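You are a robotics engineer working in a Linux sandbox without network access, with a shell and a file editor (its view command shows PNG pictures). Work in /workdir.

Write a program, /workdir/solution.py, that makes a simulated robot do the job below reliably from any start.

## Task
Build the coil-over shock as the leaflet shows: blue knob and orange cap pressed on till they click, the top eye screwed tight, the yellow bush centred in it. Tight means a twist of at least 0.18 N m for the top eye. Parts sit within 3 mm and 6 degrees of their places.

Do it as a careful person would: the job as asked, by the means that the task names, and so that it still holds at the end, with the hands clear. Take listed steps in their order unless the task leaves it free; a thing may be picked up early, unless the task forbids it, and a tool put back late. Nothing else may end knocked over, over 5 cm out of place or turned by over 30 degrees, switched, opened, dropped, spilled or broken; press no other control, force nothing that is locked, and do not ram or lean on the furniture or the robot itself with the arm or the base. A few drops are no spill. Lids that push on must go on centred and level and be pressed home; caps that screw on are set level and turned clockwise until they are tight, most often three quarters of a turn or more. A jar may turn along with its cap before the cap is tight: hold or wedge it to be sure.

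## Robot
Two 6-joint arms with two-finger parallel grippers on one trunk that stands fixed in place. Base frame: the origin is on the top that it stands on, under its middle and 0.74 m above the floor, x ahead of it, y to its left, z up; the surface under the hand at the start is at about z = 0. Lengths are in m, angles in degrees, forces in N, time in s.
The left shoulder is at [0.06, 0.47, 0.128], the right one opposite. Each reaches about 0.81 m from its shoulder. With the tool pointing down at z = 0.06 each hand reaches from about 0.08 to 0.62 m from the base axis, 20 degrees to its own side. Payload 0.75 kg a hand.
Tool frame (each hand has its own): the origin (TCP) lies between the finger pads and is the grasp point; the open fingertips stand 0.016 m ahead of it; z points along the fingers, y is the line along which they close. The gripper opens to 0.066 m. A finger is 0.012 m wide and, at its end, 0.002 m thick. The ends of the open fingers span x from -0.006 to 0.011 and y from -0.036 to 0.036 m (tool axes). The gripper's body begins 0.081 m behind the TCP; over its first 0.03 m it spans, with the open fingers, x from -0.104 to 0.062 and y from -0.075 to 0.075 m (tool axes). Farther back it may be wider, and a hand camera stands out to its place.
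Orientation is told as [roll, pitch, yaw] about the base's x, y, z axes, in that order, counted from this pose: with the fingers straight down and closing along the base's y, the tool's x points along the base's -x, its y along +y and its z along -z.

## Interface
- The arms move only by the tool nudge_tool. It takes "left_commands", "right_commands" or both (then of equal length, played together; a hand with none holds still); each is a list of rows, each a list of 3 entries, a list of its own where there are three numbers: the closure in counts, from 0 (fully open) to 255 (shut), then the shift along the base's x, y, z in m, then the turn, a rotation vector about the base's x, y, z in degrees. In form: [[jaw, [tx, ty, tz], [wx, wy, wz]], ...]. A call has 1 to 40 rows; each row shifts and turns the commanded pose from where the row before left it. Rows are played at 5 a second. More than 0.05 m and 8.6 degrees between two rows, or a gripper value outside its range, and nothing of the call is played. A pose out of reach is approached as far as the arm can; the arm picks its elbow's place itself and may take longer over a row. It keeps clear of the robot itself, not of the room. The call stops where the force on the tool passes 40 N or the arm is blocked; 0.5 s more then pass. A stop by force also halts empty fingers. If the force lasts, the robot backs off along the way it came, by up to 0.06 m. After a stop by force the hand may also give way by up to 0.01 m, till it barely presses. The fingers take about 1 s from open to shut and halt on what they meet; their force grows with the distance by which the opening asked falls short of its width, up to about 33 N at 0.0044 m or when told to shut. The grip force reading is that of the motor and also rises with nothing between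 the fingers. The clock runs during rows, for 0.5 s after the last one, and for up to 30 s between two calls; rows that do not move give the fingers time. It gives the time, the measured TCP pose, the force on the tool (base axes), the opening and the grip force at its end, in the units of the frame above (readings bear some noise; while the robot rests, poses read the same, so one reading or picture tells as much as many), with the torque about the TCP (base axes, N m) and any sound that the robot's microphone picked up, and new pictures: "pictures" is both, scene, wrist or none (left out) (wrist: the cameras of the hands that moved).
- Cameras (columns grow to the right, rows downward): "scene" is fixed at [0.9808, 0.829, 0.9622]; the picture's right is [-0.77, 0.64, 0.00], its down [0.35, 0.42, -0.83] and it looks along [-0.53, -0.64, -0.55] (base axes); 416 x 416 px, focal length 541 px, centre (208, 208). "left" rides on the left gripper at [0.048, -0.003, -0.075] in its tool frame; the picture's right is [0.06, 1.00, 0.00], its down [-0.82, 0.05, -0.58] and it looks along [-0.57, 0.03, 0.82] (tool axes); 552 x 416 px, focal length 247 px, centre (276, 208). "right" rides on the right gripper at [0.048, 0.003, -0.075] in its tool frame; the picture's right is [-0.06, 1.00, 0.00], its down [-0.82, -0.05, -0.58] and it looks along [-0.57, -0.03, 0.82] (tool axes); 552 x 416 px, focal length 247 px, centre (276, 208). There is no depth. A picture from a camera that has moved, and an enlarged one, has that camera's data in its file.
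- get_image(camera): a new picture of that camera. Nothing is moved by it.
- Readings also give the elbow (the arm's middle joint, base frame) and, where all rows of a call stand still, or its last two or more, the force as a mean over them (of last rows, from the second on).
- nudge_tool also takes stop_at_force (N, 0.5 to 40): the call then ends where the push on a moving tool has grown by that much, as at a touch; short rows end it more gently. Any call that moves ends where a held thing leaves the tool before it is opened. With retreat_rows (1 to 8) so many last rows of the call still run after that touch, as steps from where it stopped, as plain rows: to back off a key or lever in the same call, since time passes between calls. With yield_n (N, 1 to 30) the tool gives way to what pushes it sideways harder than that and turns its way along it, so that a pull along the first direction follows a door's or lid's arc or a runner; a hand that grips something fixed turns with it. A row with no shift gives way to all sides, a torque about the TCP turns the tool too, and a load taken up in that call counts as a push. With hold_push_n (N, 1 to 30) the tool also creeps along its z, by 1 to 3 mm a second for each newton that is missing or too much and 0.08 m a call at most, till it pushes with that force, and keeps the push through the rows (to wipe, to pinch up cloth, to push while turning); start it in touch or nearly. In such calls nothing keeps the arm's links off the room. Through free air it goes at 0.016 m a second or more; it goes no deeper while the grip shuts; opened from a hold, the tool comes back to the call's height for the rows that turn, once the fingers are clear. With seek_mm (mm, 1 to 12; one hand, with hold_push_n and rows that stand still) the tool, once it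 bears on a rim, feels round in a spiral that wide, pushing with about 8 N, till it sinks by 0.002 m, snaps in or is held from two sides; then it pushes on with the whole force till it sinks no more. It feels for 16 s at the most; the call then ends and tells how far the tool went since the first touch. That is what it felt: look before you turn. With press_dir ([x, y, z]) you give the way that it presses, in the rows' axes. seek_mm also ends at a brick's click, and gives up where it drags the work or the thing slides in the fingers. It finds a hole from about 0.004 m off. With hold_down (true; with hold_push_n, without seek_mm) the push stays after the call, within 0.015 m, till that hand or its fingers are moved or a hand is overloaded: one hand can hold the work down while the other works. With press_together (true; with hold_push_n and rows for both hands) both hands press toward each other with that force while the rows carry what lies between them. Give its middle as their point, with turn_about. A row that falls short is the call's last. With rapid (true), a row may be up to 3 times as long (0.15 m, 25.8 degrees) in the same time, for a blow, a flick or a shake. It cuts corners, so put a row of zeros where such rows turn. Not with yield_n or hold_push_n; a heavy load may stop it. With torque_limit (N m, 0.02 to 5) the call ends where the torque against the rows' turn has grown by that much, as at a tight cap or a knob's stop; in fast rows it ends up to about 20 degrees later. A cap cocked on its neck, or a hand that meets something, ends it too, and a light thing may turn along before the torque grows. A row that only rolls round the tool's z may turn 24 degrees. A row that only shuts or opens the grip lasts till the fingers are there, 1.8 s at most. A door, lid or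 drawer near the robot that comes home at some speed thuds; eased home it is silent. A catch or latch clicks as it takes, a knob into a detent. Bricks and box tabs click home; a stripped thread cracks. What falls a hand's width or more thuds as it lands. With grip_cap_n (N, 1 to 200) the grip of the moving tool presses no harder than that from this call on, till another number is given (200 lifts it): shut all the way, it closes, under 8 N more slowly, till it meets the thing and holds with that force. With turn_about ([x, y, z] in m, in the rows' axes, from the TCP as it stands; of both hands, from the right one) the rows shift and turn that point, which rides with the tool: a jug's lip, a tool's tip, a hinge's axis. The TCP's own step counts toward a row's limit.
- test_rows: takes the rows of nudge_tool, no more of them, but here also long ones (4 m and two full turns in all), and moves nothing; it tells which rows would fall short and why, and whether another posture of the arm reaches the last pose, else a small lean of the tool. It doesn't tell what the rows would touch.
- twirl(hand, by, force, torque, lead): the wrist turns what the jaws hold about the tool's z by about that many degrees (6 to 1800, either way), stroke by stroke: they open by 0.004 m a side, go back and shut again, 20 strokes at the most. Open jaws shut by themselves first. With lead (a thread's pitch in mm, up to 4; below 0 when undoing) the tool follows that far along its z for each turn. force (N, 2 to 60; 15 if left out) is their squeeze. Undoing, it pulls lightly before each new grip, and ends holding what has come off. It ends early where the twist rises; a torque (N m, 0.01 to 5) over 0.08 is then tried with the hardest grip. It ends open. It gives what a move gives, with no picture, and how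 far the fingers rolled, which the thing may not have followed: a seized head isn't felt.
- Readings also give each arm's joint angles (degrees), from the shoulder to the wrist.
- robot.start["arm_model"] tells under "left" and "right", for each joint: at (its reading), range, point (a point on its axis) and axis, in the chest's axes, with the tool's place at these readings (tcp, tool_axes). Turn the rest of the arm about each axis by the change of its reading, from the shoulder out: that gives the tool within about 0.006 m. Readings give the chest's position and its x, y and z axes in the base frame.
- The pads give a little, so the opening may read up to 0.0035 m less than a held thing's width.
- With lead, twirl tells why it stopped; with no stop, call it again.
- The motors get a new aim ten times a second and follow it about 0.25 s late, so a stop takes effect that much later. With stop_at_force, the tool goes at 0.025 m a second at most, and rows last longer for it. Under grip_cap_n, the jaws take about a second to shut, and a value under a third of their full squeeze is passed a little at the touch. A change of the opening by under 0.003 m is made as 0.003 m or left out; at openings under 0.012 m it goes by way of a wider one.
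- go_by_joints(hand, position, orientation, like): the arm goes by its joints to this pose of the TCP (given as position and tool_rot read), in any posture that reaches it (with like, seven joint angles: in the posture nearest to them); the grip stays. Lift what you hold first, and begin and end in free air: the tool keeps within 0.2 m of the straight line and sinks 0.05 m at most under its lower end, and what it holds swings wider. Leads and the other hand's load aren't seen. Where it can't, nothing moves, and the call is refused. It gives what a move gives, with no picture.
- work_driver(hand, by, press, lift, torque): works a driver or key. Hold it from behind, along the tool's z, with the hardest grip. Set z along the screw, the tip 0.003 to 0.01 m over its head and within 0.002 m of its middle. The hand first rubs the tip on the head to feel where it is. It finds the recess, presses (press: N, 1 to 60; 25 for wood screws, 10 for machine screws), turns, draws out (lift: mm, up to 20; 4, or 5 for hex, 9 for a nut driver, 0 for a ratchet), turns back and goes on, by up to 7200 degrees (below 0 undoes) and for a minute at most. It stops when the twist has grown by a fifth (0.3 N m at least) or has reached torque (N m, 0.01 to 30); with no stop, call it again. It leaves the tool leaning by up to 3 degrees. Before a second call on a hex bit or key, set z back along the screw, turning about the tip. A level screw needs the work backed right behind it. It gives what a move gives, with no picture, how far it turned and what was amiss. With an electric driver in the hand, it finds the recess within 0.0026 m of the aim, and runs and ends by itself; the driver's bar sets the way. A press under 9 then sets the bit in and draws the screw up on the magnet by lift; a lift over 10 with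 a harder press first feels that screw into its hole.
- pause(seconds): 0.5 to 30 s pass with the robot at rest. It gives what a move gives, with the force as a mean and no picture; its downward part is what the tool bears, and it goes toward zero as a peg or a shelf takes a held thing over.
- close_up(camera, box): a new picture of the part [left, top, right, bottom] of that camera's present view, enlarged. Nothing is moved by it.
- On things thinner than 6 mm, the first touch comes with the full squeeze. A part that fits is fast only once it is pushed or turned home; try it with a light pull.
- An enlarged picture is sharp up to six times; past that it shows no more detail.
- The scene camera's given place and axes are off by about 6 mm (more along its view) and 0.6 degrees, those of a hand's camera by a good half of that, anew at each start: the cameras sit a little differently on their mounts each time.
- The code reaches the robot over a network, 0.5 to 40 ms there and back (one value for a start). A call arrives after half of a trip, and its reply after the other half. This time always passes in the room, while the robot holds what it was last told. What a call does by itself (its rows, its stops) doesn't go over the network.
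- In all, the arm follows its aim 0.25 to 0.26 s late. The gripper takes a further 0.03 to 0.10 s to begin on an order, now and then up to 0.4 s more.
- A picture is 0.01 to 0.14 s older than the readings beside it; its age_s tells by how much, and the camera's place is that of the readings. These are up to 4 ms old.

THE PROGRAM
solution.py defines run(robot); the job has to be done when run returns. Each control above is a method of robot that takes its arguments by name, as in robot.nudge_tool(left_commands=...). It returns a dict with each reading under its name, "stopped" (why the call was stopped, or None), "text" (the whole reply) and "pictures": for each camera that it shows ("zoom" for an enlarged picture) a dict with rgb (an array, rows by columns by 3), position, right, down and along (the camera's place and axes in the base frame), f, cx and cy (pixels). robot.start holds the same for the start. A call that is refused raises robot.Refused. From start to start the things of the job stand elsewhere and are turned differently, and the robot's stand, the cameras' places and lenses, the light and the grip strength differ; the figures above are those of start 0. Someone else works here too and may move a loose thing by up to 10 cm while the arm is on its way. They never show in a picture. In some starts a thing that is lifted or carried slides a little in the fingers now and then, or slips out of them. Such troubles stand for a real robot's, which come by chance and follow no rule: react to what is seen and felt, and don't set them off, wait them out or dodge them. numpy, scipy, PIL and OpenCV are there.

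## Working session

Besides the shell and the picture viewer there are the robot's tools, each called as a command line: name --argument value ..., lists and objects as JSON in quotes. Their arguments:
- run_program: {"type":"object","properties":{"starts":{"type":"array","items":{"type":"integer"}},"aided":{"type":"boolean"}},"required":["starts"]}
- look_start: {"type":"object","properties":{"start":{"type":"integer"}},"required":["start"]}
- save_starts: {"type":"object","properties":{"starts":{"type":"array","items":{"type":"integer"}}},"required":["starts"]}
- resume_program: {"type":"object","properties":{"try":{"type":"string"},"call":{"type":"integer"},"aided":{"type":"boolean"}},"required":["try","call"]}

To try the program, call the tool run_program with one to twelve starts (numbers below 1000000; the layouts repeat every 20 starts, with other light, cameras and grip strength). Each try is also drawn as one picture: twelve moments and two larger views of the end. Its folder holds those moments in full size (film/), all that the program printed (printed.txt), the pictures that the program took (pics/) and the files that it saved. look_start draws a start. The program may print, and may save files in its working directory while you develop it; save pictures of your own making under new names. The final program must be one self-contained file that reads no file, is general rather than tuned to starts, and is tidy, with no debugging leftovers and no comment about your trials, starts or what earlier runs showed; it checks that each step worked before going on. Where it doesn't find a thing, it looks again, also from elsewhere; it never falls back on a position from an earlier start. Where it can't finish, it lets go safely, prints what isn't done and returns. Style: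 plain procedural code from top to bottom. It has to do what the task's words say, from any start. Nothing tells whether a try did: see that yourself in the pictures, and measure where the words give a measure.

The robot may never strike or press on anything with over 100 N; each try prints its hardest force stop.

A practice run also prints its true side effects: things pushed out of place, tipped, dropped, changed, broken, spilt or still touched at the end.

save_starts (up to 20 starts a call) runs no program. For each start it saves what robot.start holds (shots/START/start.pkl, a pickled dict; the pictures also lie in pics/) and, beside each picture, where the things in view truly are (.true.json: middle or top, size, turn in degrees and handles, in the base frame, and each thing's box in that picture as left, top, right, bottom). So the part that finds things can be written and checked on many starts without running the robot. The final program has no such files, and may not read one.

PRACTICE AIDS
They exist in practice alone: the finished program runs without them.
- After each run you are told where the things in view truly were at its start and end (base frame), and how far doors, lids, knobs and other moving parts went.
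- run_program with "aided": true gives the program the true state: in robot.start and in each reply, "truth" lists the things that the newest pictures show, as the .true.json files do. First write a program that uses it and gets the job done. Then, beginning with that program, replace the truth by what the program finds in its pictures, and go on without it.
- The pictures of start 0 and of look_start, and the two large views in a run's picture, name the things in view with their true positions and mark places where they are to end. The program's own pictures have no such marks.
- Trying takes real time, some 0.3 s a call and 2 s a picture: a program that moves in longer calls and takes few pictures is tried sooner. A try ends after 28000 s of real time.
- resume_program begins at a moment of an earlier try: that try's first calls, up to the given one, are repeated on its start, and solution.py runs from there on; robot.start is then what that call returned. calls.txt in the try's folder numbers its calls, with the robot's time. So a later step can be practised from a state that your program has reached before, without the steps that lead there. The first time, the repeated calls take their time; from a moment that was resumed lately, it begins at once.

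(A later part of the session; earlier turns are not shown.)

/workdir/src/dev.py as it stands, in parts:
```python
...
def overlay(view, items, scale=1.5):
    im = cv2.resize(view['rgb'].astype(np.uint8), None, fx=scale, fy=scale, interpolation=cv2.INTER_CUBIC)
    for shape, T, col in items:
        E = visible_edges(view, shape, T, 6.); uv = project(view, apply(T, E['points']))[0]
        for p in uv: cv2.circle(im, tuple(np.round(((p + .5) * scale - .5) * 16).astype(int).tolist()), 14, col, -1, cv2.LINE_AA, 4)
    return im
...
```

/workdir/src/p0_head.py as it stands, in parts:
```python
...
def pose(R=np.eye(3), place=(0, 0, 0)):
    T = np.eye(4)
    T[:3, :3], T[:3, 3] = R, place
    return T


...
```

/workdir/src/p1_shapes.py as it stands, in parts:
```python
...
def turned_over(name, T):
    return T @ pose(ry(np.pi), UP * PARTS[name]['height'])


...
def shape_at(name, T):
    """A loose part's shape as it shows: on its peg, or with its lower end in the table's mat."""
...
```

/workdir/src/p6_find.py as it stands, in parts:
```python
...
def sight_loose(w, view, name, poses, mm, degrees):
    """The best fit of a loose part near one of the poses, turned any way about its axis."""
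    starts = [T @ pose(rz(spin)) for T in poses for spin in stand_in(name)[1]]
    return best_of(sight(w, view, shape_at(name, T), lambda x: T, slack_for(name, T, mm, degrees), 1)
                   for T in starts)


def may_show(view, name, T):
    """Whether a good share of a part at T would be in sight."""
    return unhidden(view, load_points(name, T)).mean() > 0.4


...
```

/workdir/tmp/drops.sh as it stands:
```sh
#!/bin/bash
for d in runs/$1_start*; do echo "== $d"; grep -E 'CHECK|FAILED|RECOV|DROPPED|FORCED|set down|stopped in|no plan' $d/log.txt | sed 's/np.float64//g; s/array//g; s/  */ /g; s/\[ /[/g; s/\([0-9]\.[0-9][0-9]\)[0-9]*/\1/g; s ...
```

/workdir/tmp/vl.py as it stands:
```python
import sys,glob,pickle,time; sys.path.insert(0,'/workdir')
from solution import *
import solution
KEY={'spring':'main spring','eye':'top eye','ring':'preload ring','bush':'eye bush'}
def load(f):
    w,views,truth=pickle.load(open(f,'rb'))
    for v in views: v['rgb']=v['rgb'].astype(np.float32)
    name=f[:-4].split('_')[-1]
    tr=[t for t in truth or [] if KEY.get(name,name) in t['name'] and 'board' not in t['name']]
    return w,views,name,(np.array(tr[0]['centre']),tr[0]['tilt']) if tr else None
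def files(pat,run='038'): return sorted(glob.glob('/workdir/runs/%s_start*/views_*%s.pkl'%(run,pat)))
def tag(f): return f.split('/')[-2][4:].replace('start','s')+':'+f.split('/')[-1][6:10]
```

```bash
cd /workdir; tmp/drops.sh 042; tail -32 runs/042_start8/log.txt | grep -v -E "agree|candidate" | sed 's/np.float64//g; s/array//g; s/  */ /g; s/\([0-9]\.[0-9][0-9]\)[0-9]*/\1/g' | cut -c1-170 | tail -24
```

```text
== runs/042_start14
OK 
c51 FORCED FLIP: sd89 { knob [194 151 12] 89 TRUE [195 152 12] 90} 
c93 FORCED FLIP: 
c114 FORCED FLIP: sd89 { knob [198 146 12] 90 TRUE [198 148 12] 90} OK OK 
c221 FORCED FLIP: sd74 { seat [331 187 5] 180} sd75 { seat [334 185 5] 0 TRUE [336 187 5] 0} OK OK 
c348 FORCED FLIP: sd89 { cap [165 302 17] 90 TRUE [166 304 17] 90} 
c390 FORCED FLIP: 
c416 FORCED FLIP: sd89 { cap [165 301 17] 90 TRUE [166 304 17] 90} OK OK 
c564 FORCED FLIP: sd90 { cone [248 -182 15] 89 TRUE [249 -182 15] 90} 
c606 FORCED FLIP: 
c625 FORCED FLIP: sd90 { cone [255 -180 15] 90 TRUE [256 -181 16] 90} OK OK 
c744 FORCED FLIP: sd74 { perch [249 -348 7] 180 TRUE [250 -347 7] 180} sd76 { perch [246 -341 7] 0 TRUE [248 -341 7] 0} OK 

== runs/042_start8
OK 
c71 FORCED FLIP: sd89 { knob [115 -183 12] 90 TRUE [111 -185 12] 90} 
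c112 FORCED FLIP: 
c134 FORCED FLIP: sd89 { knob [115 -182 12] 89 TRUE [111 -184 12] 90} OK OK 
c245 FORCED FLIP: sd74 { seat [63 -185 5] 180 TRUE [61 -187 5] 180} sd75 sd75 sd75 sd75 sd75 sd75 sd75 sd75 sd75 sd75 sd75 sd75 { seat [162 -343 5] 0 TRUE [159 -345 5] 180} { seat [162 -344 13] 2 TRUE [159 -345 5] 180} { seat [162 -344 13] 2 TRUE [159 -345 5] 180} { seat [161 -344 13] 2 TRUE [159 -3

 527.7 c411 route 0 [12, 20, 30] 2
 527.7 c411 travel right [ 0.14 -0.35 0.2 ] (1, ([ 42.23, -26.17, 123.85, 6.69, 105.46, 24.28]))
 529.3 c413 travel right [ 0.16 -0.41 0.19] NO WAY
 529.3 c413 travel right [ 0.15 -0.46 0.17] NO WAY
 529.3 c413 route 0 [12, 20, 30] 2
 529.3 c413 travel right [ 0.16 -0.36 0.2 ] (2, ([ 62.26, -26.27, 123.83, -14.59, 105.32, -27.18]))
 531.4 c416 route 0 [12, 20, 30] 2
 531.4 c416 travel right [ 0.3 -0.47 0.32] (2, ([ 1.11, -20.17, 93.17, -4.04, 107.6 , -1.26]))
 534.1 c419 found again seat 1.14 (([ 161.3 , -344.03, 13.14]), (1.92))
 534.1 c419 CHECK seat (([ 161., -344., 13.]), 2) TRUE (([ 159., -345., 5.]), 180)
 534.1 c419 plan seat 2 {'hand': 'right', 'across': ([ 0.92, 0.38, -0.03]), 'tilt': 0.78, 'low': (-0.00), 'opening': 0.06, 'ease': (0.71), 'grip': ([[-0.27, 0.65, -0.71, 
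 [ 0.92, 0.38, -0. , 0. ],
 [ 0.27, -0.65, -0.71, 0.01],
 [ 0. , 0. , 0. , 1. ]])}
 539.9 c420 route 0 [12, 20, 30] 3
 539.9 c420 travel right [ 0.15 -0.31 0.06] (5, ([ 83.23, 4.97, 132.48, -23.75, 84.29, 156.97]))
 545.7 c426 see#73 right seat OK sc0.54 rk0.89 su2.7 n264 [ 0.88 1.4 -2.57 0.38 -1.54 -0. ]
 548.0 c428 settle 2 [ 0.65 -0.37 -0. -0.26 -0.12 0.09] [0.02 0.03 0.1 0. 0. 0. ]
 548.0 c429 see#74 right seat OK sc0.54 rk0.94 su0.2 n275 [-0.39 0.53 -0.02 1.25 0.12 -0.01]
 553.9 c435 settle 5 [-0.31 -3.19 -0.5 -0.43 -0.05 -0.01] [ 0.13 -0.03 -0.18 0. 0.02 0. ]
 556.7 c438 REPLY nudge_tool stopped in row 2 (right hand): the force on the tool passed its limit at 41 N (the readings are from after the stop); the commanded pose is n
 558.5 c439 gripped seat 0.05 [-1.35 2.92 2.6 0.25 0.17 0.44]
 560.4 c441 see#75 right held seat OK sc0.43 rk0.74 su4.0 n270 [-1.5 -2.5 3.64 8.32 9.23 -0.03]
 560.4 c441 RECOVERED seat
```

```bash
cd /workdir && sed -n '/FORCED FLIP seat/,$p' runs/042_start8/log.txt | grep -v -E "agree|candidate|route|^ \[|settle" | sed 's/np.float64//g; s/array//g; s/  */ /g; s/\([0-9]\.[0-9][0-9]\)[0-9]*/\1/g' | cut -c1-150 | sed -n '17,66p' | grep -v "NO WAY"; ls runs/042_start8/*.pkl | tail -12
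```

```text
 [ 0. , 0. , 0. , 1. ]])}
 383.9 c291 travel right [ 0.03 -0.19 0.05] (3, ([123.33, 5.28, 130.76, -44.98, 66.75, -46.05]))
 388.4 c295 see#66 right seat OK sc0.80 rk1.44 su0.8 n164 [ 1.23 0.05 -0.75 -0.14 0.13 -0.07]
 389.9 c297 see#67 right seat OK sc0.78 rk1.44 su0.2 n218 [ 0.42 0.18 -0.21 -0.09 -0.11 -0.02]
 395.7 c302 gripped seat 0.05 [ 1.38 -0.34 -0.32 -0.33 -0.14 -0.19]
 397.7 c304 see#68 right held seat OK sc0.75 rk1.30 su0.4 n236 [ 0.36 0.36 -0.38 0.58 -1.11 -0.01]
 397.7 c304 set down seat [ 0.25 -0.39 0. ] 75.89
 397.7 c304 travel right [ 0.26 -0.4 0.06] (5, ([ -8.41, 19.49, 124.93, 27.68, 95.8 , -161.12]))
 404.0 c308 REPLY go_by_joints stopped (right hand): the held thing left the tool; the commanded pose is now the measured one
 404.0 c308 set down seat [ 0.28 -0.39 0. ] 75.89
 404.0 c308 set down seat [ 0.31 -0.39 0. ] 75.89
 404.0 c308 set down seat [ 0.31 -0.03 0. ] 75.89
 404.0 c308 set down seat [0.31 0. 0. ] 75.89
 404.0 c308 set down seat [0.31 0.03 0. ] 75.89
 404.0 c308 set down seat [0.31 0.06 0. ] 75.89
 404.0 c308 set down seat [0.31 0.09 0. ] 75.89
 404.0 c308 set down seat [0.31 0.12 0. ] 75.89
 404.0 c308 set down seat [0.28 0.18 0. ] 75.89
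 404.0 c308 set down seat [0.31 0.15 0. ] 75.89
 404.0 c308 set down seat [0.31 0.18 0. ] 75.89
 413.7 c312 travel right [ 0.15 -0.36 0.19] (4, ([ 42.15, -38.04, 131.43, 2.77, 94.61, 40.51]))
 418.7 c317 travel right [ 0.19 -0.43 0.19] (2, ([ 28.59, -38.01, 131.44, -10.61, 94.57, -43.21]))
 421.2 c320 travel right [ 0.3 -0.47 0.32] (1, ([ 1.15, -20.16, 93.09, -4.07, 107.74, -1.22]))
 426.5 c323 travel right [ 0.15 -0.35 0.2 ] (1, ([ 42.07, -26.26, 123.87, 6.71, 105.6 , 24.4 ]))
 428.0 c325 travel right [ 0.16 -0.36 0.2 ] (2, ([ 62.13, -26.33, 123.83, -14.56, 105.5 , -27.09]))
 430.2 c328 travel right [ 0.3 -0.47 0.32] (2, ([ 1.15, -20.16, 93.09, -4.07, 107.74, -1.22]))
 432.8 c331 found again seat 1.03 (([ 162.21, -343.25, 4.5 ]), (0.0))
 432.8 c331 CHECK seat (([ 162., -343., 5.]), 0) TRUE (([ 159., -345., 5.]), 180)
 432.8 c331 plan seat 2 {'hand': 'right', 'across': ([0.83, 0.55, 0. ]), 'tilt': 0.78, 'low': (0.00), 'opening': 0.06, 'ease': (0.69), 'grip': ([[-0.3
 [ 0.83, 0.56, 0. , -0. ],
 [ 0.39, -0.59, -0.71, 0.02],
 [ 0. , 0. , 0. , 1. ]])}
 438.3 c332 travel right [ 0.14 -0.32 0.05] (5, ([ 90.07, 2.72, 137. , -28.12, 80.62, 156.56]))
 444.1 c338 see#69 right seat NO sc0.41 rk0.75 su1.3 n248 [-0.69 1.55 -0.54 0.39 0.23 -0.05]
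runs/042_start8/views_0164_wide_knob.pkl
runs/042_start8/views_0174_close_knob.pkl
runs/042_start8/views_0280_wide_seat.pkl
runs/042_start8/views_0290_close_seat.pkl
runs/042_start8/views_0322_wide_seat.pkl
runs/042_start8/views_0331_close_seat.pkl
runs/042_start8/views_0350_wide_seat.pkl
runs/042_start8/views_0359_close_seat.pkl
runs/042_start8/views_0379_wide_seat.pkl
runs/042_start8/views_0388_close_seat.pkl
runs/042_start8/views_0410_wide_seat.pkl
runs/042_start8/views_0419_close_seat.pkl
```

```bash
cd /workdir && sed -n '/c323 travel/,/c331 CHECK/p' runs/042_start8/log.txt | grep -E "agree" | cut -c1-140; sed -n '/c320 travel/,/c323 travel/p' runs/042_start8/log.txt | grep -E "agree|cand" | cut -c1-140 | head -6; cat > tmp/t20.py <<'E'
exec(open('/workdir/tmp/vl.py').read())
np.set_printoptions(precision=2,suppress=True,linewidth=200)
w,views,name,tr=load('runs/042_start8/views_0331_close_seat.pkl')
T=pose(place=[0.162,-0.343,0]); rows=[]
for T0 in (T,turned_over(name,T)):
    ims=[]
    for v in views:
        f=sight_loose(w,v,name,[T0],4,0); print(v['camera'],may_show(v,name,T0),f and [round(f[k],2) for k in('score','rank','count','tint','surprise')],f and f['T'][:3,3]*1e3)
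        im=overlay(v,[(shape_at(name,T0),f['T'],(0,255,0))] if f else [],1.0); ims.append(cv2.resize(im,(int(im.shape[1]*380/im.shape[0]),380)))
    rows.append(np.hstack(ims))
cv2.imwrite('tmp/o.png',np.vstack(rows)[...,::-1])
E
python3 tmp/t20.py
```

```text
 432.8 c331      agree seat [1.03 1.25 1.31] 613.9176 [ 161.97 -343.      7.23] 176.6199
 432.8 c331      agree seat [0.81 1.01 1.1 ] 863.7308 [ 161.85 -342.95   13.03] 1.9903
 432.8 c331      agree seat [1.06 1.25 1.28] 615.5918 [ 162.01 -343.22    6.19] 177.1235
 432.8 c331      agree seat [0.84 1.07 1.11] 964.4116 [ 161.83 -343.34   12.94] 1.8192
 432.8 c331      agree seat [0.84 0.85 1.1 ] 697.8407 [ 161.95 -342.97   12.83] 1.6014
 432.8 c331      agree seat [1.22 1.27 1.29] 662.2025 [ 162.05 -342.5     5.08] 179.6754
 432.8 c331      agree seat [0.88 1.02 1.06] 851.3647 [ 162.21 -343.25   10.33] 0.3721
 432.8 c331      agree seat [1.22 1.23 1.27] 636.2837 [ 162.25 -343.2     5.15] 179.648
 422.7 c322      agree seat [1.23 1.37 1.4 ] 151.2285 [ 162.03 -343.81    6.38] 179.0591
 422.7 c322      agree seat [1.06 1.16 1.17] 195.7767 [ 161.93 -344.08   10.95] 3.3048
 422.7 c322      agree seat [1.05 1.13 1.18] 189.0121 [ 163.14 -342.9    11.05] 2.1879
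 422.7 c322      agree seat [1.22 1.36 1.4 ] 147.9982 [ 162.62 -342.47    5.87] 178.479
 422.7 c322   candidate seat [ 160.  -344.     4.5] 1.286 1.1646
right True [np.float64(0.51), np.float64(0.84), 1226, np.float32(1.0), np.float64(28.14)] [ 162.27 -343.17    4.81]
right True [np.float64(0.55), np.float64(0.87), 1229, np.float32(1.0), np.float64(30.67)] [ 162.04 -342.44    4.66]
scene True [np.float64(0.54), np.float64(0.91), 237, np.float32(0.99), np.float64(5.87)] [ 168.5  -348.92    0.08]
right True [np.float64(0.68), np.float64(1.27), 493, np.float32(1.0), np.float64(0.82)] [ 162.26 -343.2     9.67]
right True [np.float64(0.69), np.float64(1.29), 491, np.float32(1.0), np.float64(0.22)] [ 162.07 -342.48    9.39]
scene True [np.float64(0.65), np.float64(1.2), 181, np.float32(0.93), np.float64(0.26)] [ 163.72 -343.53    8.56]
```

View /workdir/tmp/o.png

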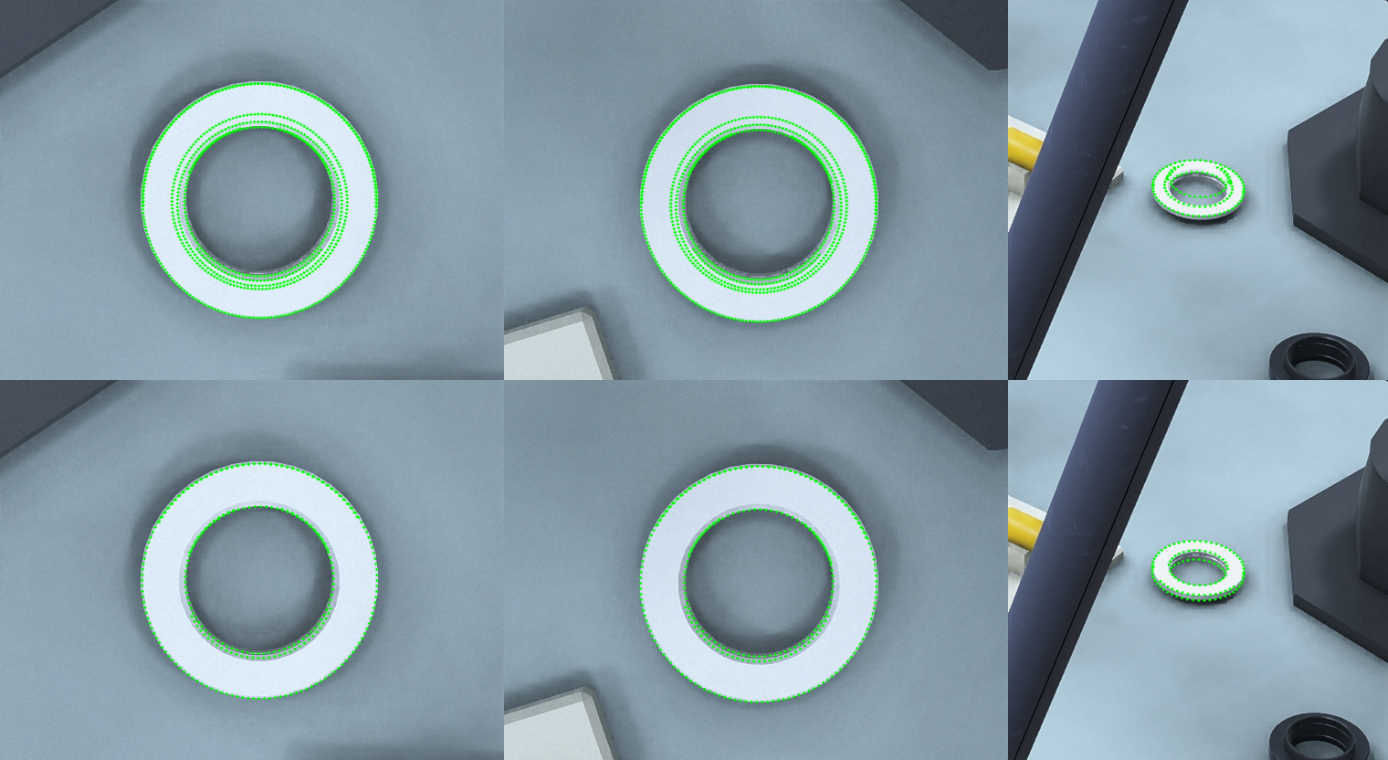

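```bash
cd /workdir; ls; ls src; wc -l src/*.py; cat mode.txt; ls runs | tail -20
```

```text
__pycache__
build.py
core.py
dv.py
exp.py
kin.py
mode.txt
old
pics
runs
shapes.py
shots
solution.py
src
start0
tmp
vis.py
dev.py
p0_head.py
p1_shapes.py
p2_vision.py
p3_model.py
p4_motion.py
p5_plan.py
p6_find.py
p7_handle.py
p8a_mount.py
p8b_eye.py
p9_run.py
    49 src/dev.py
   100 src/p0_head.py
   176 src/p1_shapes.py
   296 src/p2_vision.py
   143 src/p3_model.py
   199 src/p4_motion.py
   360 src/p5_plan.py
   355 src/p6_find.py
   143 src/p7_handle.py
   270 src/p8a_mount.py
   118 src/p8b_eye.py
   104 src/p9_run.py
  2313 total
/workdir/exp.py
038_start17
038_start3
038_start6
039_start21
039_start45
039_start61
039_start63
039_start64
039_start67
039_start69
039_start71
039_start75
039_start76
040_start63
041_start11
041_start14
041_start19
041_start8
042_start14
042_start8
```

```bash
cd /workdir; cat src/p0*.py src/p1*.py 2>/dev/null | head -400
```

```text
"""Build the coil-over shock on its jig, in the order of the leaflet.

The jig and the parts are found by fitting their shapes to the edges in the pictures. Each such
fit also corrects a model of the arms, whose readings are some millimetres and degrees off.
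Poses are 4 x 4 matrices in the base frame; shapes are given in millimetres.
"""
import cv2
import numpy as np
from scipy.sparse.csgraph import dijkstra
from scipy.spatial import ConvexHull
from scipy.spatial.transform import Rotation

MM = 0.001
DEG = np.pi / 180
UP = np.array([0.0, 0.0, 1.0])
RNG = np.random.default_rng(0)


# ---------------------------------------------------------------------------------------------
# Geometry
# ---------------------------------------------------------------------------------------------

def norm(v):
    return np.linalg.norm(v, axis=-1)


def unit(v):
    return v / (norm(v)[..., None] + 1e-12)


def ramp(x, low, high):
    return np.clip((x - low) / (high - low), 0, 1)


def wrap(angle, period=2 * np.pi):
    return (angle + period / 2) % period - period / 2


def grid(xs, ys, zs):
    return np.stack(np.meshgrid(xs, ys, zs, indexing='ij'), -1).reshape(-1, 3).astype(float)


def rot(vector):
    return Rotation.from_rotvec(vector).as_matrix()


def rotvec(R):
    return Rotation.from_matrix(R).as_rotvec()


def ry(angle):
    c, s = np.cos(angle), np.sin(angle)
    return np.array([[c, 0, s], [0, 1.0, 0], [-s, 0, c]])


def rz(angle):
    c, s = np.cos(angle), np.sin(angle)
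    return np.array([[c, -s, 0], [s, c, 0], [0, 0, 1.0]])


def heading(v):
    return np.arctan2(v[1], v[0])


def pose(R=np.eye(3), place=(0, 0, 0)):
    T = np.eye(4)
    T[:3, :3], T[:3, 3] = R, place
    return T


def inv(T):
    return pose(T[:3, :3].T, -T[:3, :3].T @ T[:3, 3])


def apply(T, points):
    return np.asarray(points) @ T[:3, :3].T + T[:3, 3]


def shifted(T, shift):
    return pose(T[:3, :3], T[:3, 3] + shift)


def nudged(T, change):
    """T after a shift and a turn about its own origin, both in base axes."""
    return pose(rot(change[3:]) @ T[:3, :3], T[:3, 3] + change[:3])


def gap(T, T0):
    """The change that takes T0 to T."""
    return np.r_[T[:3, 3] - T0[:3, 3], rotvec(T[:3, :3] @ T0[:3, :3].T)]


def lean(T):
    """The angle between a pose's z axis and the vertical."""
    return np.arccos(np.clip(T[2, 2], -1, 1))


def spread(mm, degrees):
    """Covariance of a pose from the standard deviations of its shift and turn."""
    return np.diag(np.r_[np.ones(3) * mm * MM, np.ones(3) * degrees * DEG] ** 2)
# ---------------------------------------------------------------------------------------------
# Shapes
# ---------------------------------------------------------------------------------------------

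def lathe(profile, colour='', T=np.eye(4)):
    """A body of revolution, from the corners r, z, r, z, ... of its section."""
    return dict(profile=np.reshape(profile, (-1, 2)) * MM, T=T, colour=colour)


def block(corners, colour=''):
    """A convex body."""
    corners = np.asarray(corners) * MM
    hull = ConvexHull(corners)
    lines = [corners[np.intersect1d(hull.simplices[i], hull.simplices[j])]
             for i, others in enumerate(hull.neighbors) for j in others
             if j > i and hull.equations[i, :3] @ hull.equations[j, :3] < 0.999]
    return dict(planes=hull.equations, lines=lines, colour=colour)


def tube(inner, outer, height, colour=''):
    return lathe([inner, 0, outer, 0, outer, height, inner, height], colour)


def coil(radius, wire, turns, levels, colour):
    """A spring whose wire passes the given heights after the given numbers of turns."""
    t = np.linspace(0, turns[-1], int(turns[-1] * 2 * np.pi * radius / wire * 1.5))
    path = np.c_[radius * np.cos(2 * np.pi * t), radius * np.sin(2 * np.pi * t),
                 np.interp(t, turns, levels)]
    return dict(wire=path * MM, radius=wire * MM, colour=colour)


TABLE_TOP = 2 * MM
ROD_TIP = 258.3 * MM
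BODY_TOP = 172.7 * MM
STEM_TOP = 131.5 * MM
RESERVOIR = np.array([85, 0, 0]) * MM
PLATE_MIDDLE, PLATE = np.array([[48, 0, 0], [95, 55, 10.4]]) * MM
BOLTS = grid([-36, 132], [-44, 44], [0]) * MM
SIDEWAYS = rot([np.pi / 2, 0, 0])
EYE_MIDDLE = np.array([0, 0, 31]) * MM

JIG = [
    lathe([0, 52.3, 21, 52.3, 21, 82.6, 0, 82.6]),
    lathe([0, 82.6, 16.5, 82.6, 16.5, 165.4, 0, 165.4], 'dark'),
    lathe([0, 165.4, 14.1, 165.4, 14.1, 169.1, 11, 172.7, 5.9, 172.7, 5.9, 241.6, 4.8, 242.5,
           4.8, 257.2, 4, 258.3, 0, 258.3]),
    lathe([0, 52.2, 17.9, 52.2, 17.9, 118.2, 15, 122.3, 0, 122.3], 'gold', pose(place=RESERVOIR)),
    lathe([0, 122.3, 3.5, 122.3, 3.5, 131.5, 0, 131.5], '', pose(place=RESERVOIR)),
    block(grid([-46.9, 142.9], [-55, 55], [2, 10.4]), 'dark'),
    block(grid([-18.2, 18.2], [-23, -11.4], [12.8, 48.1]), 'blue'),
    block(grid([-18.2, 18.2], [11.4, 23], [12.8, 48.1]), 'blue'),
] + [lathe([0, 12.4, 7.7, 12.4, 7.7, 13.4, 0, 13.4], 'gold', pose(place=p)) for p in BOLTS]

SHAPE = {
    'knob': [lathe([3.7, 0, 12, 0, 12, 13, 9.7, 15, 0, 15, 0, 9, 3.7, 9], 'blue')],
    'ring': [lathe([18.8, 0, 27.9, 0, 27.9, 11.3, 27.3, 12, 18.8, 12, 17.3, 10.5, 17.3, 1.5],
                   'gold')],
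    'seat': [lathe([17.6, 0, 27.3, 0, 27.3, 4, 20.4, 4, 18.8, 9, 17.6, 9], 'pale')],
    'helper': [coil(23, 2.37, [0, 0.85, 2.65, 3.5], [2.3, 5.3, 22.6, 25.6], 'blue')],
    'coupler': [lathe([17.7, 0, 18.8, 0, 20.4, 5, 27.5, 5.5, 27.5, 12.5, 20.4, 13, 18.8, 18,
                       17.7, 18], 'dark')],
    'cap': [lathe([14.3, 0, 16.9, 0, 16.9, 11.4, 16.3, 12, 7.2, 12, 6.4, 11.3, 6.4, 8, 14.3, 8],
                  'orange')],
    'packer': [lathe([6.4, 0, 15.5, 0, 15.5, 4.4, 15, 5, 7.2, 5, 6.4, 4.2], 'green')],
    'cone': [lathe([6.3, 0, 15.3, 0, 15.3, 14.4, 12.3, 15.4, 9.9, 30, 6.3, 30], 'gold')],
    'spring': [coil(24, 3, [0, 0.85, 6.15, 7], [3, 7, 95, 99], 'red')],
    'perch': [lathe([6.3, 0, 18.8, 0, 20.4, 5, 27.5, 5.5, 27.5, 12.3, 26.8, 13, 7.2, 13, 6.3, 12],
                    'pale')],
    'eye': [lathe([10.6, -10, 16, -10, 16, 10, 10.6, 10], 'dark', pose(SIDEWAYS, EYE_MIDDLE)),
            lathe([0, 0, 11, 0, 11, 16.5, 0, 16.5], 'dark')],
    'bush': [lathe([4.5, -16, 8.4, -16, 10, -13.5, 10, 13.5, 8.4, 16, 4.5, 16], 'gold',
                   pose(SIDEWAYS, [0, 0, 10 * MM]))],
}

# A peg fills the foot of the seat's bore.
PEGGED = dict(seat=[lathe([0, 0, 27.3, 0, 27.3, 4, 20.4, 4, 18.8, 9, 17.6, 9, 17.6, 5, 0, 5], 'pale')])

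# Parts that aren't round: a round stand-in to search with, and the yaws in which they can stand.
STAND_IN = {'helper': ([tube(21, 25, 26, 'blue')], np.arange(0, 360, 60) * DEG),
            'spring': ([tube(21, 26, 100, 'red')], np.arange(0, 360, 45) * DEG),
            'eye': ([tube(0, 13, 45, 'dark')], np.arange(0, 180, 30) * DEG),
            'bush': ([tube(0, 13, 17, 'gold')], np.arange(0, 180, 30) * DEG)}

# Parts that are alike at both ends, and those that can't stand on their edge.
REVERSIBLE = ('ring', 'helper', 'coupler', 'packer', 'spring', 'bush')
DISCS = ('seat', 'perch')

# For each part, in the leaflet's order: the arm that mounts it and the tilt of the fingers. Then,
# in millimetres: its radius and height, its width in the grip, the height of the fingertips above
# its foot, and the radius of the peg on which it is kept; and the levels of its foot where its way
# gets narrow, where it rests unforced, and when it is home.
PARTS = {name: dict(arm=arm, tilt=tilt * DEG, **dict(zip(
    ('radius', 'height', 'width', 'low', 'peg', 'ledge', 'rest', 'level'), np.array(sizes) * MM)))
    for name, arm, tilt, *sizes in [
        ('knob', 'far', 30, 12, 15, 24, 4, 0, 131.5, 123.5, 122.6),
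        ('ring', 'near', 50, 28, 12, 55.8, 3, 0, 165.5, 82.6, 82.6),
        ('seat', 'far', 45, 27.5, 9, 55, -2.5, 20, 165.5, 94.6, 94.6),
        ('helper', 'near', 45, 26, 28, 52, 10, 0, 165.5, 98.6, 98.6),
        ('coupler', 'far', 45, 27.5, 18, 55, 5.5, 0, 165.5, 121.6, 121.6),
        ('cap', 'far', 35, 17, 12, 34, 3, 0, 252.3, 166, 165.4),
        ('packer', 'far', 35, 15.5, 5, 31, -2, 9, 258.3, 177.4, 177.4),
        ('cone', 'near', 35, 15.5, 30, 31, 4, 0, 258.3, 182.4, 182.4),
        ('spring', 'near', 30, 27.5, 102, 55, 78, 0, 180, 134.6, 134.6),
        ('perch', 'near', 25, 27.5, 13, 55, 5.5, 0, 258.3, 231.6, 231.6),
        ('eye', 'far', 35, 17, 47, 32, 26, 9, 258.3, 249.2, 244.6),
        ('bush', 'far', 25, 19, 20, 20, 6.5, 14, 8.5, -16, -16)]}

# Where the pegs stand on their board, and the board's half sizes.
PEGS = dict(seat=np.array([-50, 30, 22]) * MM, packer=np.array([-50, -46, 22]) * MM,
            eye=np.array([50, 45, 22]) * MM, bush=np.array([50, -35, 22]) * MM)
BOARD = np.array([100, 75, 12]) * MM

# The bush goes on end first: this end stands for its foot.
LEADING_END = {name: pose() for name in PARTS} | dict(bush=pose(SIDEWAYS, [0, 16 * MM, 10 * MM]))

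FINGERTIP = np.array([[-1, 0, 15.5], [11, 0, 15.5]]) * MM
FINGER_LINES = np.array([[[10.3, 0, 14.5], [-0.3, 0, 14.8]], [[-0.7, 0, 13.5], [-7.3, 0, -24]],
                         [[10.3, 0, 13], [16.5, 11.8, -16.3]], [[9.4, 0, -21.5], [13.8, 0, -37.8]]])
FINGER_SOLIDS = [
    block(np.r_[grid([-1.5, 11.5], [-0.3, 2], [15.5]), grid([-15, 23], [-0.3, 24], [-45]),
                grid([-15, 23], [-0.3, 24], [-70])]),
    block(np.r_[grid([20, 29], [-0.3, 34], [-46]), grid([20, 36], [-0.3, 34], [-57, -70])]),
]
MIRROR = np.diag([1.0, -1, 1, 1])


def middle_of(name, T):
    return apply(T, UP * PARTS[name]['height'] / 2)


def turned_over(name, T):
    return T @ pose(ry(np.pi), UP * PARTS[name]['height'])


def lowest(name, T):
    """The height of a part's lowest point."""
    heights = []
    for body in SHAPE[name]:
        if 'wire' in body:
            heights += [*apply(T, body['wire'])[:, 2] - body['radius']]
        else:
            own = T @ body['T']
            heights += [*own[2, 3] + body['profile'] @ [-np.sin(lean(own)), own[2, 2]]]
    return min(heights)


def stand_in(name):
    return STAND_IN.get(name, (SHAPE[name], [0]))


def lies(name):
    """The poses in which a part can come to rest with its middle above the origin."""
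    found = [pose()]
    if name not in (*DISCS, 'bush'):
        radius = stand_in(name)[0][0]['profile'][:, 0].max()
        side = pose(ry(np.pi / 2), [-PARTS[name]['height'] / 2, 0, radius])
        found += [pose(rz(yaw)) @ side for yaw in np.arange(8) * np.pi / 8]
    return found + [turned_over(name, T) for T in found if name not in REVERSIBLE]


def shape_at(name, T):
    """A loose part's shape as it shows: on its peg, or with its lower end in the table's mat."""
    if name in PEGGED and T[2, 2] == 1 and T[2, 3] == PEGS[name][2]:
        return PEGGED[name]
    shape = [dict(body) for body in SHAPE[name]]
    for body in shape:
        if 'profile' in body and abs((T @ body['T'])[2, 2]) > 0.99:
            hidden = np.maximum(TABLE_TOP - T[2, 3] - T[2, 2] * body['profile'][:, 1], 0)
            body['profile'] = body['profile'] + np.outer(hidden, [0, T[2, 2]])
    return shape


def finger_outline(width):
    """The fingers' sharp edges, in the tool frame."""
    lines = FINGER_LINES * MM + [0, width / 2, 0]
    return [dict(lines=np.r_[lines, lines * [1, -1, 1]], colour='')]
```

```bash
cd /workdir; cat src/p2_vision.py
```

```text
# ---------------------------------------------------------------------------------------------
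# Fitting shapes to pictures
# ---------------------------------------------------------------------------------------------

HUES = dict(gold=(37, 11, 0.3, 0.5), blue=(-135, 20, 0.25, 0.45), red=(0, 11, 0.35, 0.55),
            orange=(15, 9, 0.3, 0.45), green=(130, 30, 0.2, 0.35))


def project(view, points):
    """Pixels and depths of points."""
    local = apply(inv(view['T']), points)
    depth = local[..., 2]
    return view['centre'] + view['f'] * local[..., :2] / np.maximum(depth, 1e-4)[..., None], depth


def in_picture(view, points, margin=3):
    uv, depth = project(view, points)
    size = np.array(view['rgb'].shape[1::-1]) - 1
    return (depth > 0.02) & (uv > margin).all(-1) & (uv < size - margin).all(-1)


def sample(image, uv):
    where = np.clip(uv, -9, 9999).astype(np.float32).reshape(len(uv), -1, 2)
    values = cv2.remap(image, where[..., 0], where[..., 1], cv2.INTER_LINEAR,
                       borderMode=cv2.BORDER_REPLICATE)
    return values.reshape(uv.shape[:-1] + image.shape[2:])


def table_colour(view):
    """The table's colour in this picture, which serves as its white."""
    points = grid(np.linspace(0, 0.33, 23), np.linspace(-0.4, 0.4, 55), [0])
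    seen = sample(view['rgb'], project(view, points)[0])[in_picture(view, points)]
    red, green, blue = seen.T
    seen = seen[(green > 1.02 * red) & (blue < 1.25 * green) & (green > 70)]
    if len(seen) < 20:
        return view['white']
    return np.median(seen[seen[:, 1] >= np.percentile(seen[:, 1], 30)], 0)


def layer(view, name):
    """A map made from the picture: edge directions, or how well each pixel has a colour."""
    if name in view['layers']:
        return view['layers'][name]
    if name == 'soft':
        out = cv2.GaussianBlur(view['rgb'], (0, 0), 0.7)
    elif name == 'fine':
        level = np.log(cv2.GaussianBlur(view['rgb'], (0, 0), 1.2) + 40)
        gx, gy = cv2.Sobel(level, -1, 1, 0) / 8, cv2.Sobel(level, -1, 0, 1) / 8
        out = np.dstack([(gx * gx - gy * gy).sum(2), (2 * gx * gy).sum(2)])
        out = out / (norm(out)[..., None] + 0.025 ** 2)
    elif name == 'coarse':
        out = 1.5 * cv2.GaussianBlur(layer(view, 'fine'), (0, 0), 3)
    elif name == 'hsv':
        even = (layer(view, 'soft') + 6) / (view['white'] + 6)
        r, g, b = np.moveaxis(even, 2, 0)
        value = even.max(2)
        out = np.dstack([np.arctan2(3 ** 0.5 * (g - b), 2 * r - g - b) / DEG,
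                         (value - even.min(2)) / np.maximum(value, 0.25), value])
    else:
        hue, saturation, value = np.moveaxis(layer(view, 'hsv'), 2, 0)
        if name in HUES:
            middle, half, dull, full = HUES[name]
            out = ramp(abs(wrap(hue - middle, 360)), half + 8, half) * ramp(saturation, dull, full)
        elif name == 'dark':
            out = ramp(value, 0.7, 0.45) * ramp(saturation, 0.55, 0.4)
        else:
            out = ramp(value, 0.5, 0.65) * ramp(saturation, 0.25, 0.15)
    view['layers'][name] = out.astype(np.float32)
    return view['layers'][name]


def cast_lathe(body, eye, rays):
    o, d = apply(inv(body['T']), eye), rays @ body['T'][:3, :3]
    (r0, z0), (r1, z1) = body['profile'].T, np.roll(body['profile'], -1, 0).T
    flat = abs(z1 - z0) < 1e-6
    slope = (r1 - r0) / np.where(flat, 1, z1 - z0)
    radius, growth = r0 + slope * (o[2] - z0), slope * d[:, 2:]
    a = (d[:, :2] ** 2).sum(1, keepdims=True) - growth ** 2
    b = (d[:, :2] @ o[:2])[:, None] - radius * growth
    root = np.sqrt(b * b - a * (o[:2] @ o[:2] - radius ** 2))
    t = (z0 - o[2]) / d[:, 2:]
    r = np.hypot(o[0] + t * d[:, :1], o[1] + t * d[:, 1:2])
    hits = [np.where(flat & (t > 0) & ((r - r0) * (r - r1) <= 0), t, np.inf)]
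    for t in ((-b - root) / a, (-b + root) / a):
        z = o[2] + t * d[:, 2:]
        hit = ~flat & (t > 0) & ((z - z0) * (z - z1) <= 0) & (r0 + r1 > 0)
        hits.append(np.where(hit, t, np.inf))
    return np.hstack(hits).min(1)


def cast_block(body, eye, rays):
    slope = rays @ body['planes'][:, :3].T
    t = -(body['planes'] @ np.r_[eye, 1]) / slope
    enter, leave = np.where(slope < 0, t, 0).max(1), np.where(slope > 0, t, np.inf).min(1)
    return np.where(enter < leave, enter, np.inf)


def cast_wire(body, eye, rays):
    beads = body['wire'] - eye
    along = rays @ beads.T
    inside = body['radius'] ** 2 - ((beads ** 2).sum(1) - along ** 2)
    return np.where(inside > 0, along - np.sqrt(inside), np.inf).min(1)


def cast(shape, eye, rays):
    """How far unit rays go till they meet a shape."""
    reach = np.full(len(rays), np.inf)
    with np.errstate(all='ignore'):
        for body in shape:
            for kind, caster in (('profile', cast_lathe), ('planes', cast_block),
                                 ('wire', cast_wire)):
                if kind in body:
                    reach = np.minimum(reach, caster(body, eye, rays))
    return reach


def along_line(a, b, step):
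    """Rows of point and direction."""
    count = max(1, int(norm(b - a) / step))
    points = a + np.outer((np.arange(count) + 0.5) / count, b - a)
    return np.c_[points, np.tile(unit(b - a), (count, 1))]


def body_edges(body, eye, step):
    """Points and directions on a body's rims and on its outline as seen from the eye."""
    if 'lines' in body:
        return np.vstack([along_line(a, b, step) for a, b in body['lines']])
    if 'wire' in body:
        every = max(1, round(step / norm(body['wire'][1] - body['wire'][0])))
        points, runs = body['wire'][::every], unit(np.gradient(body['wire'], axis=0))[::every]
        aside = unit(np.cross(points - eye, runs)) * body['radius']
        return np.r_[np.c_[points + aside, runs], np.c_[points - aside, runs]]
    o = apply(inv(body['T']), eye)
    rows = []
    for (r0, z0), (r1, z1) in zip(body['profile'], np.roll(body['profile'], -1, 0)):
        if r0 > 0:
            count = max(8, int(2 * np.pi * r0 / step))
            a = heading(o) + (np.arange(count) + 0.5) * 2 * np.pi / count
            c, s = np.cos(a), np.sin(a)
            rows.append(np.c_[r0 * c, r0 * s, z0 + 0 * a, -s, c, 0 * a])
        if abs(z1 - z0) > step / 2 and r0 + r1 > 0:
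            cosine = (r0 + (r1 - r0) / (z1 - z0) * (o[2] - z0)) / max(norm(o[:2]), 1e-6)
            for side in (1, -1) if abs(cosine) < 1 else ():
                R = rz(heading(o) + side * np.arccos(cosine))
                rows.append(along_line(R @ [r0, 0, z0], R @ [r1, 0, z1], step))
    rows = np.vstack(rows)
    return np.c_[apply(body['T'], rows[:, :3]), rows[:, 3:] @ body['T'][:3, :3].T]


def unhidden(view, points):
    """Which points lie in the picture with nothing known in front of them."""
    seen = in_picture(view, points)
    eye = view['T'][:3, 3]
    for shape, T in view['screens']:
        rays = points[seen] - eye
        seen[seen] = cast(shape, apply(inv(T), eye), unit(rays) @ T[:3, :3]) > norm(rays) - MM
    return seen


def visible_edges(view, shape, T, spacing=4.0):
    """The edges of a shape that the view should show, every few pixels, in the shape's frame."""
    eye = apply(inv(T), view['T'][:3, 3])
    step = spacing * max(norm(eye - [0, 0, np.clip(eye[2], 0, 0.1)]), 0.06) / view['f']
    found = [body_edges(body, eye, step) for body in shape]
    colour = np.repeat([body['colour'] for body in shape], [len(rows) for rows in found])
    points, runs = np.hsplit(np.vstack(found), 2)
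    rays = points - eye
    across = np.cross(unit(rays), runs)
    keep = np.flatnonzero(unhidden(view, apply(T, points)) & (norm(across) > 0.15))
    across = unit(across)
    sides = np.array([cast(shape, eye, unit(rays[keep] + s * across[keep])) - norm(rays[keep])
                      for s in (0.2 * MM, -0.2 * MM)])
    across[keep] *= np.where(sides[1] > sides[0], -1, 1)[:, None]
    outline = (sides > 0.1).sum(0) == 1
    chosen = sides.max(0) > -MM
    if outline.any():
        uv = project(view, apply(T, points[keep]))[0]
        chosen &= outline | (norm(uv[:, None] - uv[outline]).min(1) > 0.7 * spacing)
    keep = keep[chosen]
    return dict(points=points[keep], runs=runs[keep], across=across[keep],
                outline=outline[chosen], colour=colour[keep])


def picture_edges(view, edges, T):
    """Pixels and outward normals of edges, and how they move along these with the pose."""
    points = apply(T, edges['points'])
    uv, depth = project(view, points)
    run, out = [project(view, apply(T, edges['points'] + 0.1 * MM * edges[key]))[0] - uv
                for key in ('runs', 'across')]
    normals = unit(run[:, ::-1] * [-1, 1])
    normals *= np.sign((out * normals).sum(1))[:, None]
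    slope = np.c_[normals * view['f'], -(normals * (uv - view['centre'])).sum(1)] / depth[:, None]
    slope = slope @ view['T'][:3, :3].T
    return uv, normals, np.c_[slope, np.cross(points - T[:3, 3], slope)]


def support(view, edges, normals, uv, level):
    """How well each of several sets of pixels lies on edges of the right direction and colour."""
    nx, ny = normals.T
    score = np.maximum((sample(layer(view, level), uv) * np.c_[nx ** 2 - ny ** 2, 2 * nx * ny])
                       .sum(-1), 0)
    for colour in set(edges['colour'][edges['outline']]) - {''}:
        k = edges['outline'] & (edges['colour'] == colour)
        out = (4 if level == 'coarse' else 2) * normals[k]
        tint = layer(view, colour)
        like_table = colour == 'pale' and level == 'coarse'
        beyond = 1 if like_table else sample(tint, uv[:, k] + out)
        score[:, k] += 0.7 * sample(tint, uv[:, k] - out) - 0.5 * beyond
    weights = 1.0 + edges['outline']
    return score @ weights / weights.sum()


def nearby_steps(view, uv, normals, reach=6):
    """Offsets and strengths of the colour steps along each normal."""
    offsets = np.arange(-reach - 2, reach + 3.0)
    line = uv[:, None] + offsets[:, None] * normals[:, None]
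    aside = 1.5 * normals[:, None, ::-1] * [1, -1]
    colours = sum(sample(layer(view, 'soft'), line + k * aside) for k in (-1, 0, 1)) / 3
    rise = norm(colours[:, 2:] - colours[:, :-2])
    a, b, c = rise[:, :-2], rise[:, 1:-1], rise[:, 2:]
    contrast = (b / (colours[:, 2:-2].mean(2) + 40)) ** 2
    peak = np.clip(0.5 * (a - c) / np.minimum(a - 2 * b + c, -1e-6), -0.5, 0.5)
    return offsets[2:-2] + peak, np.where((b > a) & (b >= c), contrast / (contrast + 0.01), 0)


def best_peaks(scores, count):
    scores = scores.astype(np.float32)
    peaks = np.argwhere(scores == cv2.dilate(scores, np.ones((5, 5))))
    return tuple(peaks[np.argsort(-scores[tuple(peaks.T)])[:count]].T)


def rough_fits(view, shape, T0, cov, count):
    """Likely poses within the spread: slide the shape over the picture, then sample around."""
    edges = visible_edges(view, shape, T0, 6.0)
    if len(edges['points']) < 10:
        return []
    some = RNG.permutation(len(edges['points']))[:160]
    edges = {key: values[some] for key, values in edges.items()}
    uv, normals, J = picture_edges(view, edges, T0)
    prior = np.linalg.inv(cov)
    reach = np.clip(3 * np.percentile((J @ cov * J).sum(1), 80) ** 0.5, 4, 120)
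    steps = np.arange(-reach, reach + 1, max(2, reach / 25))
    slides = np.stack(np.meshgrid(steps, steps), -1)
    changes = slides @ np.linalg.solve(J.T @ J + 100 * prior, J.T @ normals).T
    scores = support(view, edges, normals, uv + slides.reshape(-1, 1, 2), 'coarse')
    scores = scores.reshape(slides.shape[:2]) - 0.004 * (changes @ prior * changes).sum(-1)
    arms = edges['points'] @ T0[:3, :3].T
    found = []
    for mean in changes[best_peaks(scores, count)]:
        scatter = np.linalg.inv(prior + J.T @ J / len(J) / 100)
        for level in 3 * ['coarse'] + 4 * ['fine']:
            tried = np.r_[[mean], mean + RNG.normal(size=(300, 6)) @ np.linalg.cholesky(scatter).T]
            points = arms @ rot(-tried[:, 3:]) + (T0[:3, 3] + tried[:, :3])[:, None]
            score = support(view, edges, normals, project(view, points)[0], level)
            best = tried[np.argsort(0.004 * (tried @ prior * tried).sum(1) - score)[:20]]
            mean, scatter = (best[0] + best.mean(0)) / 2, 0.25 * scatter + 0.75 * np.cov(best.T)
        found.append(nudged(T0, mean))
    return found


def fine_fit(view, shape, T, T0, cov):
    """Draw the shape's edges onto the nearest colour steps."""
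    prior = np.linalg.inv(cov)
    for widths in ((2, 1.7, 1.4, 1.2, 1.2), (1.2, 1, 0.8, 0.8, 0.8, 0.8)):
        edges = visible_edges(view, shape, T)
        if len(edges['points']) < 10:
            return None
        uv, normals, J = picture_edges(view, edges, T)
        offsets, strength = nearby_steps(view, uv, normals)
        weights = 1.0 + edges['outline']
        back, change = gap(T0, T), np.zeros(6)
        for width in widths:
            pull = strength * np.exp(-0.5 * ((offsets - (J @ change)[:, None]) / width) ** 2)
            trust = weights / (pull.sum(1) + 0.15) / (12.5 * width ** 2)
            info = J.T * (trust * pull.sum(1)) @ J
            change = np.linalg.solve(info + prior,
                                     J.T @ (trust * (pull * offsets).sum(1)) + prior @ back)
        T = nudged(T, change)
    hits = (strength * np.exp(-0.5 * (offsets - (J @ change)[:, None]) ** 2)).max(1)
    score = hits @ weights / weights.sum()
    surprise = (change - back) @ prior @ (change - back)
    uv = project(view, apply(T, edges['points']))[0]
    rank = score + 0.5 * support(view, edges, normals, uv[None], 'fine')[0] - 0.005 * surprise
    inside = (uv - 2 * normals)[edges['outline'] & (edges['colour'] != '')]
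    tint = sample(layer(view, shape[0]['colour']), inside).mean() if len(inside) else 0
    return dict(T=T, info=info, score=score, rank=rank, surprise=surprise, count=len(hits), tint=tint)


def best_of(fits):
    return max((f for f in fits if f), key=lambda f: f['rank'], default=None)


def fit(view, shape, T0, cov, tries=2):
    """The pose of a shape that is expected at T0 with this covariance, or None."""
    starts = [T0] + (rough_fits(view, shape, T0, cov, tries) if tries else [])
    return best_of(fine_fit(view, shape, T, T0, cov) for T in starts)
```

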